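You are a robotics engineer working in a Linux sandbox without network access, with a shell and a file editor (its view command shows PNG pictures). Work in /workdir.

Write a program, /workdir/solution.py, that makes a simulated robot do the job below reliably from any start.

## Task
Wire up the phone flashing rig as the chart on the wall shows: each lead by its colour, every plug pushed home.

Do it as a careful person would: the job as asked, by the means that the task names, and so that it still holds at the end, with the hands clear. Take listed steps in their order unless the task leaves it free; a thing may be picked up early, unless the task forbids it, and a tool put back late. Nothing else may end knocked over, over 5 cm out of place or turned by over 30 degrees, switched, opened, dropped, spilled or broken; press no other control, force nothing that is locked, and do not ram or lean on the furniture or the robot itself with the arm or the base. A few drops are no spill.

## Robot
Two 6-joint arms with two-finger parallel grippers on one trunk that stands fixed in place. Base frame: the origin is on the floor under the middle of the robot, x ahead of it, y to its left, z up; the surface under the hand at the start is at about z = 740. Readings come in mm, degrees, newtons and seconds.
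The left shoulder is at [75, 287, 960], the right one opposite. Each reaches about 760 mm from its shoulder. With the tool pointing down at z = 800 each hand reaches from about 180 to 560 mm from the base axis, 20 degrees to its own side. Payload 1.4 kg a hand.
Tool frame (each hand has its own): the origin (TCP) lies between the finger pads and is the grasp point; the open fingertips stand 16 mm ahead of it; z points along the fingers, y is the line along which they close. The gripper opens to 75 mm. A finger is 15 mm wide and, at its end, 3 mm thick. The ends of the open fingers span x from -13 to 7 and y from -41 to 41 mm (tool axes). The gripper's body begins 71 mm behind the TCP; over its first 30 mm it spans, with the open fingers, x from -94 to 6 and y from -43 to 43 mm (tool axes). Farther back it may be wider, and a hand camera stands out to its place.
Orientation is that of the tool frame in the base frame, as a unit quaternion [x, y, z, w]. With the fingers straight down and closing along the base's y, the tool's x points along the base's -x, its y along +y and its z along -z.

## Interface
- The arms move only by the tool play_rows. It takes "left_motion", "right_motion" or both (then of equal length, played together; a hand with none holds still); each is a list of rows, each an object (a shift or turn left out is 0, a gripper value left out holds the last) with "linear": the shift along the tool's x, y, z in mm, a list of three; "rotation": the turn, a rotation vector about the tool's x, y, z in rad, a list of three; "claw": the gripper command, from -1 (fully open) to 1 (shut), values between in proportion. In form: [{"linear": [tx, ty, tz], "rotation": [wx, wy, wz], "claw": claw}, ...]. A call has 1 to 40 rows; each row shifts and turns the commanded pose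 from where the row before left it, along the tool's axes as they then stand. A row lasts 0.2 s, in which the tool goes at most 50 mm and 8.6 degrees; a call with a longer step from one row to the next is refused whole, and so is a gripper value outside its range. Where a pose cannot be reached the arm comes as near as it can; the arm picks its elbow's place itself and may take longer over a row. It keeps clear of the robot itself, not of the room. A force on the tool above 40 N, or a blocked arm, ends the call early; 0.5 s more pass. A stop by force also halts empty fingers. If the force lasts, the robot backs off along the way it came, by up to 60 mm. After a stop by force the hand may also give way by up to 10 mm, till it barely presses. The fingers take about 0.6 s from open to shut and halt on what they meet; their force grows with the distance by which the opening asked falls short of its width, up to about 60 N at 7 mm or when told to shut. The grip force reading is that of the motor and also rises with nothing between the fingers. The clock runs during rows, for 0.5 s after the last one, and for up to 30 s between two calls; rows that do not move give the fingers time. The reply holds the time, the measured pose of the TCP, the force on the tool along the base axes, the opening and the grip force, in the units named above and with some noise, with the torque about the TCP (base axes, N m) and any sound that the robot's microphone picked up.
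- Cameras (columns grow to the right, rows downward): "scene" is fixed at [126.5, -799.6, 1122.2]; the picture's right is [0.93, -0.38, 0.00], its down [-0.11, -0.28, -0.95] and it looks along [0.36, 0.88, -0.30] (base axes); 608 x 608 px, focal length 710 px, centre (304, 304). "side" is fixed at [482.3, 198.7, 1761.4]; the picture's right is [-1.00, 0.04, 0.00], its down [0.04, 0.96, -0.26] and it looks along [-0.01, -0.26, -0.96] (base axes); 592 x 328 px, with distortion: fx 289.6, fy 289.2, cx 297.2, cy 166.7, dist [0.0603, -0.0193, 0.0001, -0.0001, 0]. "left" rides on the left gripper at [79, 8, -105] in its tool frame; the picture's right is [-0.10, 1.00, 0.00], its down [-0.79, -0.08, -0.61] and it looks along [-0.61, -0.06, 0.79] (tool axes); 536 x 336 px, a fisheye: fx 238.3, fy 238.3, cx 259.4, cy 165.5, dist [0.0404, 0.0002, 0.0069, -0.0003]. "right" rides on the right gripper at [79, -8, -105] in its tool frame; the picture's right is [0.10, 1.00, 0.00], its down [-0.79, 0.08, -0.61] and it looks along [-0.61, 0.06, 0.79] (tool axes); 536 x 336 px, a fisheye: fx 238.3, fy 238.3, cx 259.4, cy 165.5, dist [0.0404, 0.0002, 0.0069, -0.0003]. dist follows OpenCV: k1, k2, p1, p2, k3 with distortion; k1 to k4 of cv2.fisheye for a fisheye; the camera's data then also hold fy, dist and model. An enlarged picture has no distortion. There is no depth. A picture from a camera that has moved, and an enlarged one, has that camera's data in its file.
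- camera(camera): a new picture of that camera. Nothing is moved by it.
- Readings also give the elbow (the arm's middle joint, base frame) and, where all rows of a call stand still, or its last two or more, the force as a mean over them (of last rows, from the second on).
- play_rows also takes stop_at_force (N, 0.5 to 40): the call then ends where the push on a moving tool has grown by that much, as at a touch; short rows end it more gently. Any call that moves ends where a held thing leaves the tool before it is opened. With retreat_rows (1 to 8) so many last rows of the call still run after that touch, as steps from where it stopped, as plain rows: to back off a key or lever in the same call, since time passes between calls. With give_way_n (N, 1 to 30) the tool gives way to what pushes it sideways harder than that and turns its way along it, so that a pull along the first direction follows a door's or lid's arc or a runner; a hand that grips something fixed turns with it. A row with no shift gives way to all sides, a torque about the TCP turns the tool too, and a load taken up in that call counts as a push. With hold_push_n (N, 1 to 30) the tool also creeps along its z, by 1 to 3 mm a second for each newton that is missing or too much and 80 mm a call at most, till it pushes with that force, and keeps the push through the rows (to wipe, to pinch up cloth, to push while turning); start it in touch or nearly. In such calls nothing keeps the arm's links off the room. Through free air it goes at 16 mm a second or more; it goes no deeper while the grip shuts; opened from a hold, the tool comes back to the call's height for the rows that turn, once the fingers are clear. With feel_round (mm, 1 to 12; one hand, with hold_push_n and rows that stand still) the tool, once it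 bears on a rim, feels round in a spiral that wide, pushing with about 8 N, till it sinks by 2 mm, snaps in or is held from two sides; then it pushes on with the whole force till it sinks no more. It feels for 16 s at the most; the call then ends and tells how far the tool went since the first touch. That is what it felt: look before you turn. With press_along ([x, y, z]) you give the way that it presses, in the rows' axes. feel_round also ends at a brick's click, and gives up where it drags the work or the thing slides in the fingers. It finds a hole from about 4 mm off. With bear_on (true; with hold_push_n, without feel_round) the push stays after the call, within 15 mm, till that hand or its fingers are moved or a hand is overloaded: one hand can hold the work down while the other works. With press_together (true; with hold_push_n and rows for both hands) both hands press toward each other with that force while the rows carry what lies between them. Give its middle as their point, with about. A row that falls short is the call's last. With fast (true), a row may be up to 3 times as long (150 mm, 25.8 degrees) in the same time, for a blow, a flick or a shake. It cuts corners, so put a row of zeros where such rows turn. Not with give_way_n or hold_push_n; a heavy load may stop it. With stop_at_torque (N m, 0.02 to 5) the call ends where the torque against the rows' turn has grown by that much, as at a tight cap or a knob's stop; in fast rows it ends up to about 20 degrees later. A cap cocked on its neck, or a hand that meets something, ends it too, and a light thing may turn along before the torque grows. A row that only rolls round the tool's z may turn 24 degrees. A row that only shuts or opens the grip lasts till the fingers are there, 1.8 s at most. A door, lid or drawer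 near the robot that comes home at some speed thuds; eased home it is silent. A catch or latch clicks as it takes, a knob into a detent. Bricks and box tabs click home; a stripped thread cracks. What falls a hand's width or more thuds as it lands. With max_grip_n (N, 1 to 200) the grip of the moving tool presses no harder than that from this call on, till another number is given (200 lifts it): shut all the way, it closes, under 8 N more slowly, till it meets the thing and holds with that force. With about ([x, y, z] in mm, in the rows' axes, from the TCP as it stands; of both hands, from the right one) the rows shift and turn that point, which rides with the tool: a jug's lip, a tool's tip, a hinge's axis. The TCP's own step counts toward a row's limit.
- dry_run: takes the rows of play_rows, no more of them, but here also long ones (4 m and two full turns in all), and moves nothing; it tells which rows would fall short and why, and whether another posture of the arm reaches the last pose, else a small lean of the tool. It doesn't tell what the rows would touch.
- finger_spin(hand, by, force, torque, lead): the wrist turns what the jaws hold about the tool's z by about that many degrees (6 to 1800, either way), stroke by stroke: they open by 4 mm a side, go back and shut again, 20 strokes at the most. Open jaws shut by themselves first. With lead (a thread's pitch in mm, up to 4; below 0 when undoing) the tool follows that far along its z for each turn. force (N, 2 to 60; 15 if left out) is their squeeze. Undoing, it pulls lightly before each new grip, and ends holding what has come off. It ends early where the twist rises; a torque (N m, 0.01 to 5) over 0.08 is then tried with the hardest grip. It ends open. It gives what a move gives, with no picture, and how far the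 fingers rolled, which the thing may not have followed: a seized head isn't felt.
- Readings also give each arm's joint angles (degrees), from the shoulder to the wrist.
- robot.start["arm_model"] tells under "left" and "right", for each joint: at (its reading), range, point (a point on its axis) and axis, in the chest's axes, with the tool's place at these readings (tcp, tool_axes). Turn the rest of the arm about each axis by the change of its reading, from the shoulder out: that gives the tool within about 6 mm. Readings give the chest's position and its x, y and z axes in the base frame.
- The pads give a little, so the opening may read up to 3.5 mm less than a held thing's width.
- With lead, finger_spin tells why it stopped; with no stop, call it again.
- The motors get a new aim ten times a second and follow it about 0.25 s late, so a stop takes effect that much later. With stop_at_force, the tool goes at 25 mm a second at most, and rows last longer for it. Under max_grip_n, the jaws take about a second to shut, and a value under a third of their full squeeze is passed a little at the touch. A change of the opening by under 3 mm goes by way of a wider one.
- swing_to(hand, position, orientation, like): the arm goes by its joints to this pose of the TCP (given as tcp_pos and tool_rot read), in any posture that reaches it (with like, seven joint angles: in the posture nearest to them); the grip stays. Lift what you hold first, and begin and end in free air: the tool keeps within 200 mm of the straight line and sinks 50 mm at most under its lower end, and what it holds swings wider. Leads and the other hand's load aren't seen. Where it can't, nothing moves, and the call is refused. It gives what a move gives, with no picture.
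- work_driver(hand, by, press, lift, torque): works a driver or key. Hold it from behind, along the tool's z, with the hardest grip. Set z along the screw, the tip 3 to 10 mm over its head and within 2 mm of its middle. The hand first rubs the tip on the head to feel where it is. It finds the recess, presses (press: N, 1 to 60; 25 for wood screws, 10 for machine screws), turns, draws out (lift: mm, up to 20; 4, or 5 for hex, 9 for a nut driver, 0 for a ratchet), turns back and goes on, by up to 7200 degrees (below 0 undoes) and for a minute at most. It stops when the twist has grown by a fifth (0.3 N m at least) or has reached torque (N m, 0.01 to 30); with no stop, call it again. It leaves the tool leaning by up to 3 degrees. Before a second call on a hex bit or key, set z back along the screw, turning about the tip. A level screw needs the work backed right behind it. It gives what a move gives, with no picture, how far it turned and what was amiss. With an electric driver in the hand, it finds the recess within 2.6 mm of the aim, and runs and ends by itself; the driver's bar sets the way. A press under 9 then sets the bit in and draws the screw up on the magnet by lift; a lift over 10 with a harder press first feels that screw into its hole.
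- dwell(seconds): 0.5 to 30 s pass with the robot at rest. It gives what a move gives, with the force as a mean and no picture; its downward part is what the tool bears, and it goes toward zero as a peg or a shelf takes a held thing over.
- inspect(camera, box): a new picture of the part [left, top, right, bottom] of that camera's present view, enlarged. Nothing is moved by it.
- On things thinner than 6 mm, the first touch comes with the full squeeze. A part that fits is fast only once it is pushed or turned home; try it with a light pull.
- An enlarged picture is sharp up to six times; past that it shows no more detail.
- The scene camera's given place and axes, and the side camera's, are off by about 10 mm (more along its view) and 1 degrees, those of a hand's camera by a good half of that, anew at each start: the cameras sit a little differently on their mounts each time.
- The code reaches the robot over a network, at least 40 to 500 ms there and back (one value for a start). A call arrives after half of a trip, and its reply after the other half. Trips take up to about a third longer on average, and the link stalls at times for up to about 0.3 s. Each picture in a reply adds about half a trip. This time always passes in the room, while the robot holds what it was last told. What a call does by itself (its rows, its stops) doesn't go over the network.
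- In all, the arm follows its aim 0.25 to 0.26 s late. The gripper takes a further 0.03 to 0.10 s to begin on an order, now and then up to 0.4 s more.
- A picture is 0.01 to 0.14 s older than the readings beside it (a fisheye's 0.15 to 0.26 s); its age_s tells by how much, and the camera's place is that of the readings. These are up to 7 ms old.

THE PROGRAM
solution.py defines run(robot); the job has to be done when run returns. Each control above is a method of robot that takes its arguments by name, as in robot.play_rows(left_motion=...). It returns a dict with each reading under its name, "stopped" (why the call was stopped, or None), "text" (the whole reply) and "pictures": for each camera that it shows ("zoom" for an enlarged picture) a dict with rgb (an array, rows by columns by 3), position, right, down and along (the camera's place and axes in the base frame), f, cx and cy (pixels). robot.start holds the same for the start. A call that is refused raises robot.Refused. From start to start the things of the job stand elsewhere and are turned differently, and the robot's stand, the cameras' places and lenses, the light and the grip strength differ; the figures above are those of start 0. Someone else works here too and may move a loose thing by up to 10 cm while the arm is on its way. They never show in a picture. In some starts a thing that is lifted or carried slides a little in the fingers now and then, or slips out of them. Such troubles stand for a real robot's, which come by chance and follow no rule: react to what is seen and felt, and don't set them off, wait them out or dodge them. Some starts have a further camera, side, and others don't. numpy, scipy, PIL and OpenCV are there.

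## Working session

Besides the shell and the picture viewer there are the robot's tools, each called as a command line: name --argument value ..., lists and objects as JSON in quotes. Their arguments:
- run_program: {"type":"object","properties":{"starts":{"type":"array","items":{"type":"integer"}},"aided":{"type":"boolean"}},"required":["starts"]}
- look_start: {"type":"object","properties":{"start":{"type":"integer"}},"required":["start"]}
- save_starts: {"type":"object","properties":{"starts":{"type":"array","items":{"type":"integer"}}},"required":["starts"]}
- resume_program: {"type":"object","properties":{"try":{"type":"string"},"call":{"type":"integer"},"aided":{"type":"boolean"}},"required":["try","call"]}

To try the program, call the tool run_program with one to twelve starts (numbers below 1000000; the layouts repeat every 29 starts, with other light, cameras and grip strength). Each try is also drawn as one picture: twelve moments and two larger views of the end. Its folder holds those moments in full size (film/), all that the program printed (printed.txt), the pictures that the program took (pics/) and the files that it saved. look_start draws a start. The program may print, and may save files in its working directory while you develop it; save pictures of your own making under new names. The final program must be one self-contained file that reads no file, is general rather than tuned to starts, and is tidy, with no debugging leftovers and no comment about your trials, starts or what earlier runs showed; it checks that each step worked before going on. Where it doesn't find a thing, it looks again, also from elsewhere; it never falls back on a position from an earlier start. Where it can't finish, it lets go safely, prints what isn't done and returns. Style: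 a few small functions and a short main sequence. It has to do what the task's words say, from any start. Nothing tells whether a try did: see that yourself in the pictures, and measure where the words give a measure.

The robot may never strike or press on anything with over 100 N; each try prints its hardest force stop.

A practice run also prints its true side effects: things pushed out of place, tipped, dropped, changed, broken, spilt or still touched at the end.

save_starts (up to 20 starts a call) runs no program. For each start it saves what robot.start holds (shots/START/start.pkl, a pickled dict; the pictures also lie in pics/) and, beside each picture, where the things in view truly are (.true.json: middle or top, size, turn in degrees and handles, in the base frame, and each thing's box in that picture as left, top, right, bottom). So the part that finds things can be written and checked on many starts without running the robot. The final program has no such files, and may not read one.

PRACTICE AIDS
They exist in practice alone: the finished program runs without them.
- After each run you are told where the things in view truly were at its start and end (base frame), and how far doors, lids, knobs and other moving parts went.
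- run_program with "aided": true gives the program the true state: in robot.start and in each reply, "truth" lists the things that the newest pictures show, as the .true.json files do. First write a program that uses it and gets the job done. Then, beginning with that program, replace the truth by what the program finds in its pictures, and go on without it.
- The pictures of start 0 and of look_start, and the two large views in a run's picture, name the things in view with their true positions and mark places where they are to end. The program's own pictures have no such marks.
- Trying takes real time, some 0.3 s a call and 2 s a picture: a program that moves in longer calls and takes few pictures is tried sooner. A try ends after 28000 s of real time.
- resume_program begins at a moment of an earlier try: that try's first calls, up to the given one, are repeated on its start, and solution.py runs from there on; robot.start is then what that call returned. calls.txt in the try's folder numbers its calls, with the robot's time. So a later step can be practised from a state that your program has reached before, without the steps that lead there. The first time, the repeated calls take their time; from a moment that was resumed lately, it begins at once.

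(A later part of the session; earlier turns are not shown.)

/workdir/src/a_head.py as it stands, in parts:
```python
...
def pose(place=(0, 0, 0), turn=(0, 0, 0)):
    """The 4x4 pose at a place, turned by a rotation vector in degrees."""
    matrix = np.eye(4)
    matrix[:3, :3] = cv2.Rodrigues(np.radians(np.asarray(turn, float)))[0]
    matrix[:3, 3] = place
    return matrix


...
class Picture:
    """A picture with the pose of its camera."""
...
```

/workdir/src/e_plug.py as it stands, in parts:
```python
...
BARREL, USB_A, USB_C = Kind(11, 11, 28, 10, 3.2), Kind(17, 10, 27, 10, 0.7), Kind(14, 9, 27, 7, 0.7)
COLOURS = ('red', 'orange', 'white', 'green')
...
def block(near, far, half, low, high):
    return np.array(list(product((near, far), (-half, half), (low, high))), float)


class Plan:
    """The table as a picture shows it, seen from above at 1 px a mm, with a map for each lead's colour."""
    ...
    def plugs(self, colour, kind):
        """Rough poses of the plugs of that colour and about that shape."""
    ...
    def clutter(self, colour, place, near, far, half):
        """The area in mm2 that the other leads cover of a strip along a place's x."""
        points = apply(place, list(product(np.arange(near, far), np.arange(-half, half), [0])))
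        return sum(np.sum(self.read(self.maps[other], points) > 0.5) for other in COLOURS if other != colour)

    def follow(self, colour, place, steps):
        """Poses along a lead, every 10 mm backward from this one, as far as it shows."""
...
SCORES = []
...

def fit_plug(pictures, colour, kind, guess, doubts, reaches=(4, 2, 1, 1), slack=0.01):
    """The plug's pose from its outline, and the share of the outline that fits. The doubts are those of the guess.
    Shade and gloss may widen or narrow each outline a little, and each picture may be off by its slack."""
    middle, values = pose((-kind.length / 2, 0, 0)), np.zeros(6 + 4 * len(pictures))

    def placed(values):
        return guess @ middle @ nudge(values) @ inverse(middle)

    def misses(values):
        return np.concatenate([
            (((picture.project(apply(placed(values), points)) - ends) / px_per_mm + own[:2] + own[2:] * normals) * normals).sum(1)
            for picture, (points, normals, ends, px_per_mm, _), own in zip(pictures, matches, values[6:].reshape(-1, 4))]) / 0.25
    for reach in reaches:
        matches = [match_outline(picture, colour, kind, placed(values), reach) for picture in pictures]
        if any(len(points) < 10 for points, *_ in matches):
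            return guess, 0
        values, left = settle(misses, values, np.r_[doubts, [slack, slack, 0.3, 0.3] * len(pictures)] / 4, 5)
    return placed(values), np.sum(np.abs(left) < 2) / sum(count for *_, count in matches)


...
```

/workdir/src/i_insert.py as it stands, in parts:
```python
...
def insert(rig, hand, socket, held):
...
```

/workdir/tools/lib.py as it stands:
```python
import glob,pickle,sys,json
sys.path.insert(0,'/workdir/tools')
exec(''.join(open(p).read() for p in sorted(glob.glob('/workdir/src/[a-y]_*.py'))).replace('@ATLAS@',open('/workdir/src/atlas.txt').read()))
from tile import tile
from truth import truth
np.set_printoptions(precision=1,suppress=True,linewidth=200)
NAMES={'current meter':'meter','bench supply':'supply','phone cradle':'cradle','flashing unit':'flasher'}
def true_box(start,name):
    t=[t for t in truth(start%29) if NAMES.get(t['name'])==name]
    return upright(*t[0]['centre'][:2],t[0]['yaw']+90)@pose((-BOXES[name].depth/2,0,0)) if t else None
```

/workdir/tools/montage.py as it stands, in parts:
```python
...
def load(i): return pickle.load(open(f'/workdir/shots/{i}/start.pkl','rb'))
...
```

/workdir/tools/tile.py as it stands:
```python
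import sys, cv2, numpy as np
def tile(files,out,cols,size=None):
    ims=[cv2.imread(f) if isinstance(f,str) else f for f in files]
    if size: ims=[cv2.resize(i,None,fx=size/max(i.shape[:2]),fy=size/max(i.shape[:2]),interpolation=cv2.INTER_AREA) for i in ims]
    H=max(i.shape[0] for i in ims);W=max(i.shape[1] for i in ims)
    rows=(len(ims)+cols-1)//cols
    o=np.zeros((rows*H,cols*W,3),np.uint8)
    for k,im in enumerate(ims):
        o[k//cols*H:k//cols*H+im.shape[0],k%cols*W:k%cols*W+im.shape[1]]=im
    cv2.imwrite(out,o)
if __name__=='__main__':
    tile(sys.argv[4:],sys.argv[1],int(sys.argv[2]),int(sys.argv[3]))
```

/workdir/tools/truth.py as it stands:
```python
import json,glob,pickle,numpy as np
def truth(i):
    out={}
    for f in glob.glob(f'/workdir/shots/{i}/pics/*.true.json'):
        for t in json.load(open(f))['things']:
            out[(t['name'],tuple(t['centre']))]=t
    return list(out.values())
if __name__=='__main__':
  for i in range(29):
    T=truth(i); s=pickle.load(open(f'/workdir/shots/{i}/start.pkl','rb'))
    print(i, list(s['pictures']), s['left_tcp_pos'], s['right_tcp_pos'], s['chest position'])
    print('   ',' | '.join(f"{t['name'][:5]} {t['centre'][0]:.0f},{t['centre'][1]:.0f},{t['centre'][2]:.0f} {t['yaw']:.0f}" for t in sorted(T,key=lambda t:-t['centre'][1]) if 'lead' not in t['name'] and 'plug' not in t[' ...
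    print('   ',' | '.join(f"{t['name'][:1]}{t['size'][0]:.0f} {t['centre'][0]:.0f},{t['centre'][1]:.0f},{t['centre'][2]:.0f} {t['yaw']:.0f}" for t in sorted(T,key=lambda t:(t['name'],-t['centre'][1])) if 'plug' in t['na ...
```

View /workdir/view/p.png

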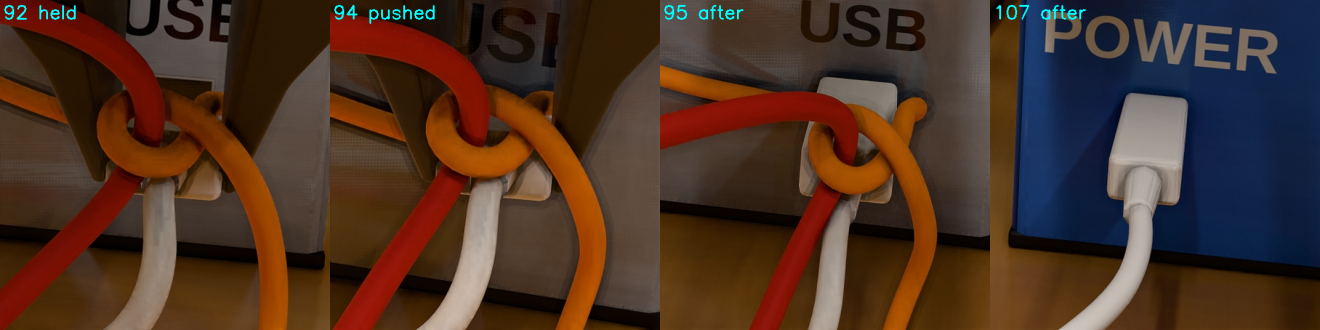

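```bash
cd /workdir && sed -i 's/reaches=(4, 2, 1, 1), slack=0.01):/reaches=(4, 2, 1, 1), slack=0.01, swell=0.3):/; s/\[slack, slack, 0.3, 0.3\]/[slack, slack, swell, swell]/' src/e_plug.py && cat > /tmp/t1.py <<'E'
import sys; sys.path.insert(0,'tools')
from lib import *
L=pickle.load(open('runs/010_start7/log.pkl','rb'))
e=[e for e in L['log'] if e['tag']=='plug'][0]; print(e.keys(), e['more'])
for r in ['010_start7','010_start12','010_start20','010_start26','014_start20']:
    L=pickle.load(open(f'runs/{r}/log.pkl','rb'))
    for i,e in enumerate(L['log']):
        if e['tag'] not in('plug','examine'): continue
        pic=Picture(e['data'],e['pose'])
        # point on the table in the middle of the picture
        d=pic.pose[:3,2]; mid=pic.pose[:3,3]+d*(745-pic.pose[2,3])/d[2]
        plan=Plan(pic,[],mid,(70,70))
        for colour in('white','green'):
            out=[]
            for kind in (USB_A,USB_C):
                SCORES.clear()
                for plug,sc in zip(plan.plugs(colour,kind),SCORES):
                    if np.linalg.norm(plug[:2,3]-mid[:2])<35:
                        out.append((kind.width,sc,[round(float(fit_plug([pic],colour,kind,plug,(4,4,2,2,2,8),swell=s)[1]),2) for s in(.01,.08,.15,.3)]))
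            if out: print(r,i,colour,mid[:2],out)
E
python3 /tmp/t1.py
```

```text
dict_keys(['tag', 'side', 'data', 'pose', 'joints', 'tool', 'true', 'gap', 'more', 'note', 'score']) ({'name': 'red plug', 'centre': [491.0, 228.0, 746.0], 'size': [11.0, 11.0, 48.0], 'yaw': -2.0, 'tilt': 90, 'foot_top_z': [740.0, 751.0]},)
```

```bash
cd /workdir && cat > /tmp/t1.py <<'E'
import sys; sys.path.insert(0,'tools')
from lib import *
for r in ['010_start7','010_start12','010_start20','010_start26','014_start20']:
    L=pickle.load(open(f'runs/{r}/log.pkl','rb'))
    for i,e in enumerate(L['log']):
        if e['tag'] not in('plug','examine'): continue
        pic=Picture(e['data'],e['pose'])
        if e['tag']=='plug': t=e['more'][0]; mid=np.array(t['centre']); colour=t['name'].split()[0]; w=t['size']
        else: mid=e['more'][1][:3,3]; s=[s for s in CHART if s.label==e['more'][0]][0]; colour=s.colour; w=s.kind.width
        if colour in('red','orange'): continue
        plan=Plan(pic,[],mid,(70,70))
        out=[]
        for kind in (USB_A,USB_C):
            SCORES.clear()
            for plug,sc in zip(plan.plugs(colour,kind),SCORES):
                if np.linalg.norm(plug[:2,3]-mid[:2])<45:
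                    out.append((kind.width,sc,[round(float(fit_plug([pic],colour,kind,plug,(4,4,2,2,2,8),swell=s)[1]),2) for s in(.01,.08,.15,.3)]))
        print(r,i,colour,w,out)
E
python3 /tmp/t1.py
```

```text
010_start7 28 white [17.0, 10.0, 47.0] [(17, 0.98, [0.91, 0.91, 0.91, 0.91]), (14, 0.93, [0.21, 0.22, 0.65, 0.94])]
010_start7 29 green [14.0, 9.0, 44.0] [(17, 0.97, [0.47, 0.47, 0.47, 0.36]), (14, 1.0, [0.84, 0.84, 0.84, 0.84])]
010_start7 36 white [14.0, 9.0, 44.0] [(17, 0.82, [0.47, 0.47, 0.47, 0.55]), (14, 0.98, [0.89, 0.89, 0.89, 0.89])]
010_start7 37 green [17.0, 10.0, 47.0] [(17, 1.0, [0.92, 0.92, 0.93, 0.92]), (14, 0.98, [0.3, 0.31, 0.33, 0.9])]
010_start12 28 white [17.0, 10.0, 47.0] [(17, 0.98, [0.99, 0.99, 0.99, 1.0]), (14, 0.97, [0.6, 0.59, 0.59, 0.62])]
010_start12 29 green [14.0, 9.0, 44.0] [(17, 0.83, [0.2, 0.2, 0.23, 0.26]), (14, 0.97, [0.44, 0.5, 0.84, 0.84])]
010_start12 36 white [14.0, 9.0, 44.0] [(17, 0.83, [0.52, 0.51, 0.51, 0.59]), (14, 0.98, [0.93, 0.93, 0.93, 0.93])]
010_start12 37 green [17.0, 10.0, 47.0] [(17, 0.99, [0.93, 0.93, 0.93, 0.93]), (14, 0.99, [0.28, 0.29, 0.31, 0.9])]
010_start20 28 white [17.0, 10.0, 47.0] [(17, 0.96, [0.93, 0.93, 0.94, 0.93]), (14, 0.92, [0.42, 0.42, 0.62, 0.97])]
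010_start20 29 green [14.0, 9.0, 44.0] [(17, 0.87, [0.51, 0.51, 0.51, 0.54]), (14, 0.97, [0.89, 0.89, 0.89, 0.89])]
010_start20 36 white [14.0, 9.0, 44.0] [(17, 0.84, [0.55, 0.55, 0.55, 0.57]), (14, 0.97, [0.88, 0.88, 0.88, 0.91])]
010_start20 37 green [17.0, 10.0, 47.0] [(17, 0.98, [0.94, 0.94, 0.94, 0.93]), (14, 0.96, [0.27, 0.27, 0.28, 0.89])]
010_start26 28 white [17.0, 10.0, 47.0] [(17, 0.94, [1.0, 1.0, 1.0, 1.0]), (14, 0.92, [0.3, 0.31, 0.32, 0.65])]
010_start26 29 green [14.0, 9.0, 44.0] [(17, 0.89, [0.24, 0.22, 0.52, 0.53]), (14, 0.98, [0.86, 0.87, 0.89, 0.91])]
010_start26 36 white [14.0, 9.0, 44.0] [(17, 0.91, [0.52, 0.76, 0.78, 0.8]), (14, 0.98, [0.84, 0.84, 0.83, 0.85])]
010_start26 37 green [17.0, 10.0, 47.0] [(17, 0.99, [0.92, 0.92, 0.92, 0.92]), (14, 0.97, [0.57, 0.57, 0.56, 0.56])]
014_start20 85 white 17 [(17, 0.92, [0.8, 0.8, 0.8, 0.94]), (14, 0.92, [0.36, 0.35, 0.41, 0.67])]
014_start20 97 white 14 [(17, 0.84, [0.58, 0.58, 0.58, 0.53]), (14, 0.97, [0.81, 0.81, 0.83, 0.88])]
014_start20 109 green 14 [(17, 0.86, [0.47, 0.47, 0.45, 0.27]), (14, 0.99, [0.82, 0.83, 0.83, 0.82])]
014_start20 121 green 17 [(17, 1.0, [0.82, 0.82, 0.81, 0.81]), (14, 0.99, [0.5, 0.5, 0.19, 0.92])]
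```

```bash
cd /workdir && sed -i 's/, slack=0.01, swell=0.3):/, slack=0.6):/; s/\[slack, slack, swell, swell\]/[slack, slack, slack \/ 2, slack \/ 2]/' src/e_plug.py && cat > /tmp/t2.py <<'E'
import sys; sys.path.insert(0,'tools')
from lib import *
ims=[]
for r,idx in [('010_start7',None),('010_start12',None),('010_start26',None),('014_start20',(58,71,84,96))]:
    L=pickle.load(open(f'runs/{r}/log.pkl','rb'))
    over=[(i,e) for i,e in enumerate(L['log']) if e['tag']=='over']
    over=[o for o in over if o[0] in idx] if idx else over[::3]+over[1:2]
    for i,e in over:
        pic=Picture(e['data'],e['pose'])
        st=int(r.split('start')[1])
        boxes={n:true_box(st,n) for n in BOXES}
        solids=[Solid(p,block(-6,BOXES[n].depth+6,BOXES[n].width/2+6,0,BOXES[n].height+6)) for n,p in boxes.items() if p is not None]
        plan=Plan(pic,solids,(410,pic.pose[1,3]),(210,220))
        im=plan.rgb.copy(); im[~plan.seen]//=3
        im=cv2.resize(im,None,fx=2,fy=2)
        for c in COLOURS:
            kind=BARREL if c in('red','orange') else USB_C
            for plug in plan.plugs(c,kind):
                q=np.int32(2*(plug[:2,3]-plan.corner))
                cv2.putText(im,str(plan.clutter(c,plug,-30,-4,kind.width/2+8)),tuple(map(int,q)),0,.9,(0,255,255),2)
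                for p in plan.follow(c,plug@pose((-kind.length,0,0)),12):
                    cv2.circle(im,tuple(map(int,2*(p[:2,3]-plan.corner))),4,(255,0,255) if plan.clutter(c,p,-30,-4,12)>20 else (0,0,255),-1)
        ims.append(im[...,::-1].copy())
tile(ims,'view/p.png',4,400)
E
python3 /tmp/t2.py
```

```text
(no output)
```

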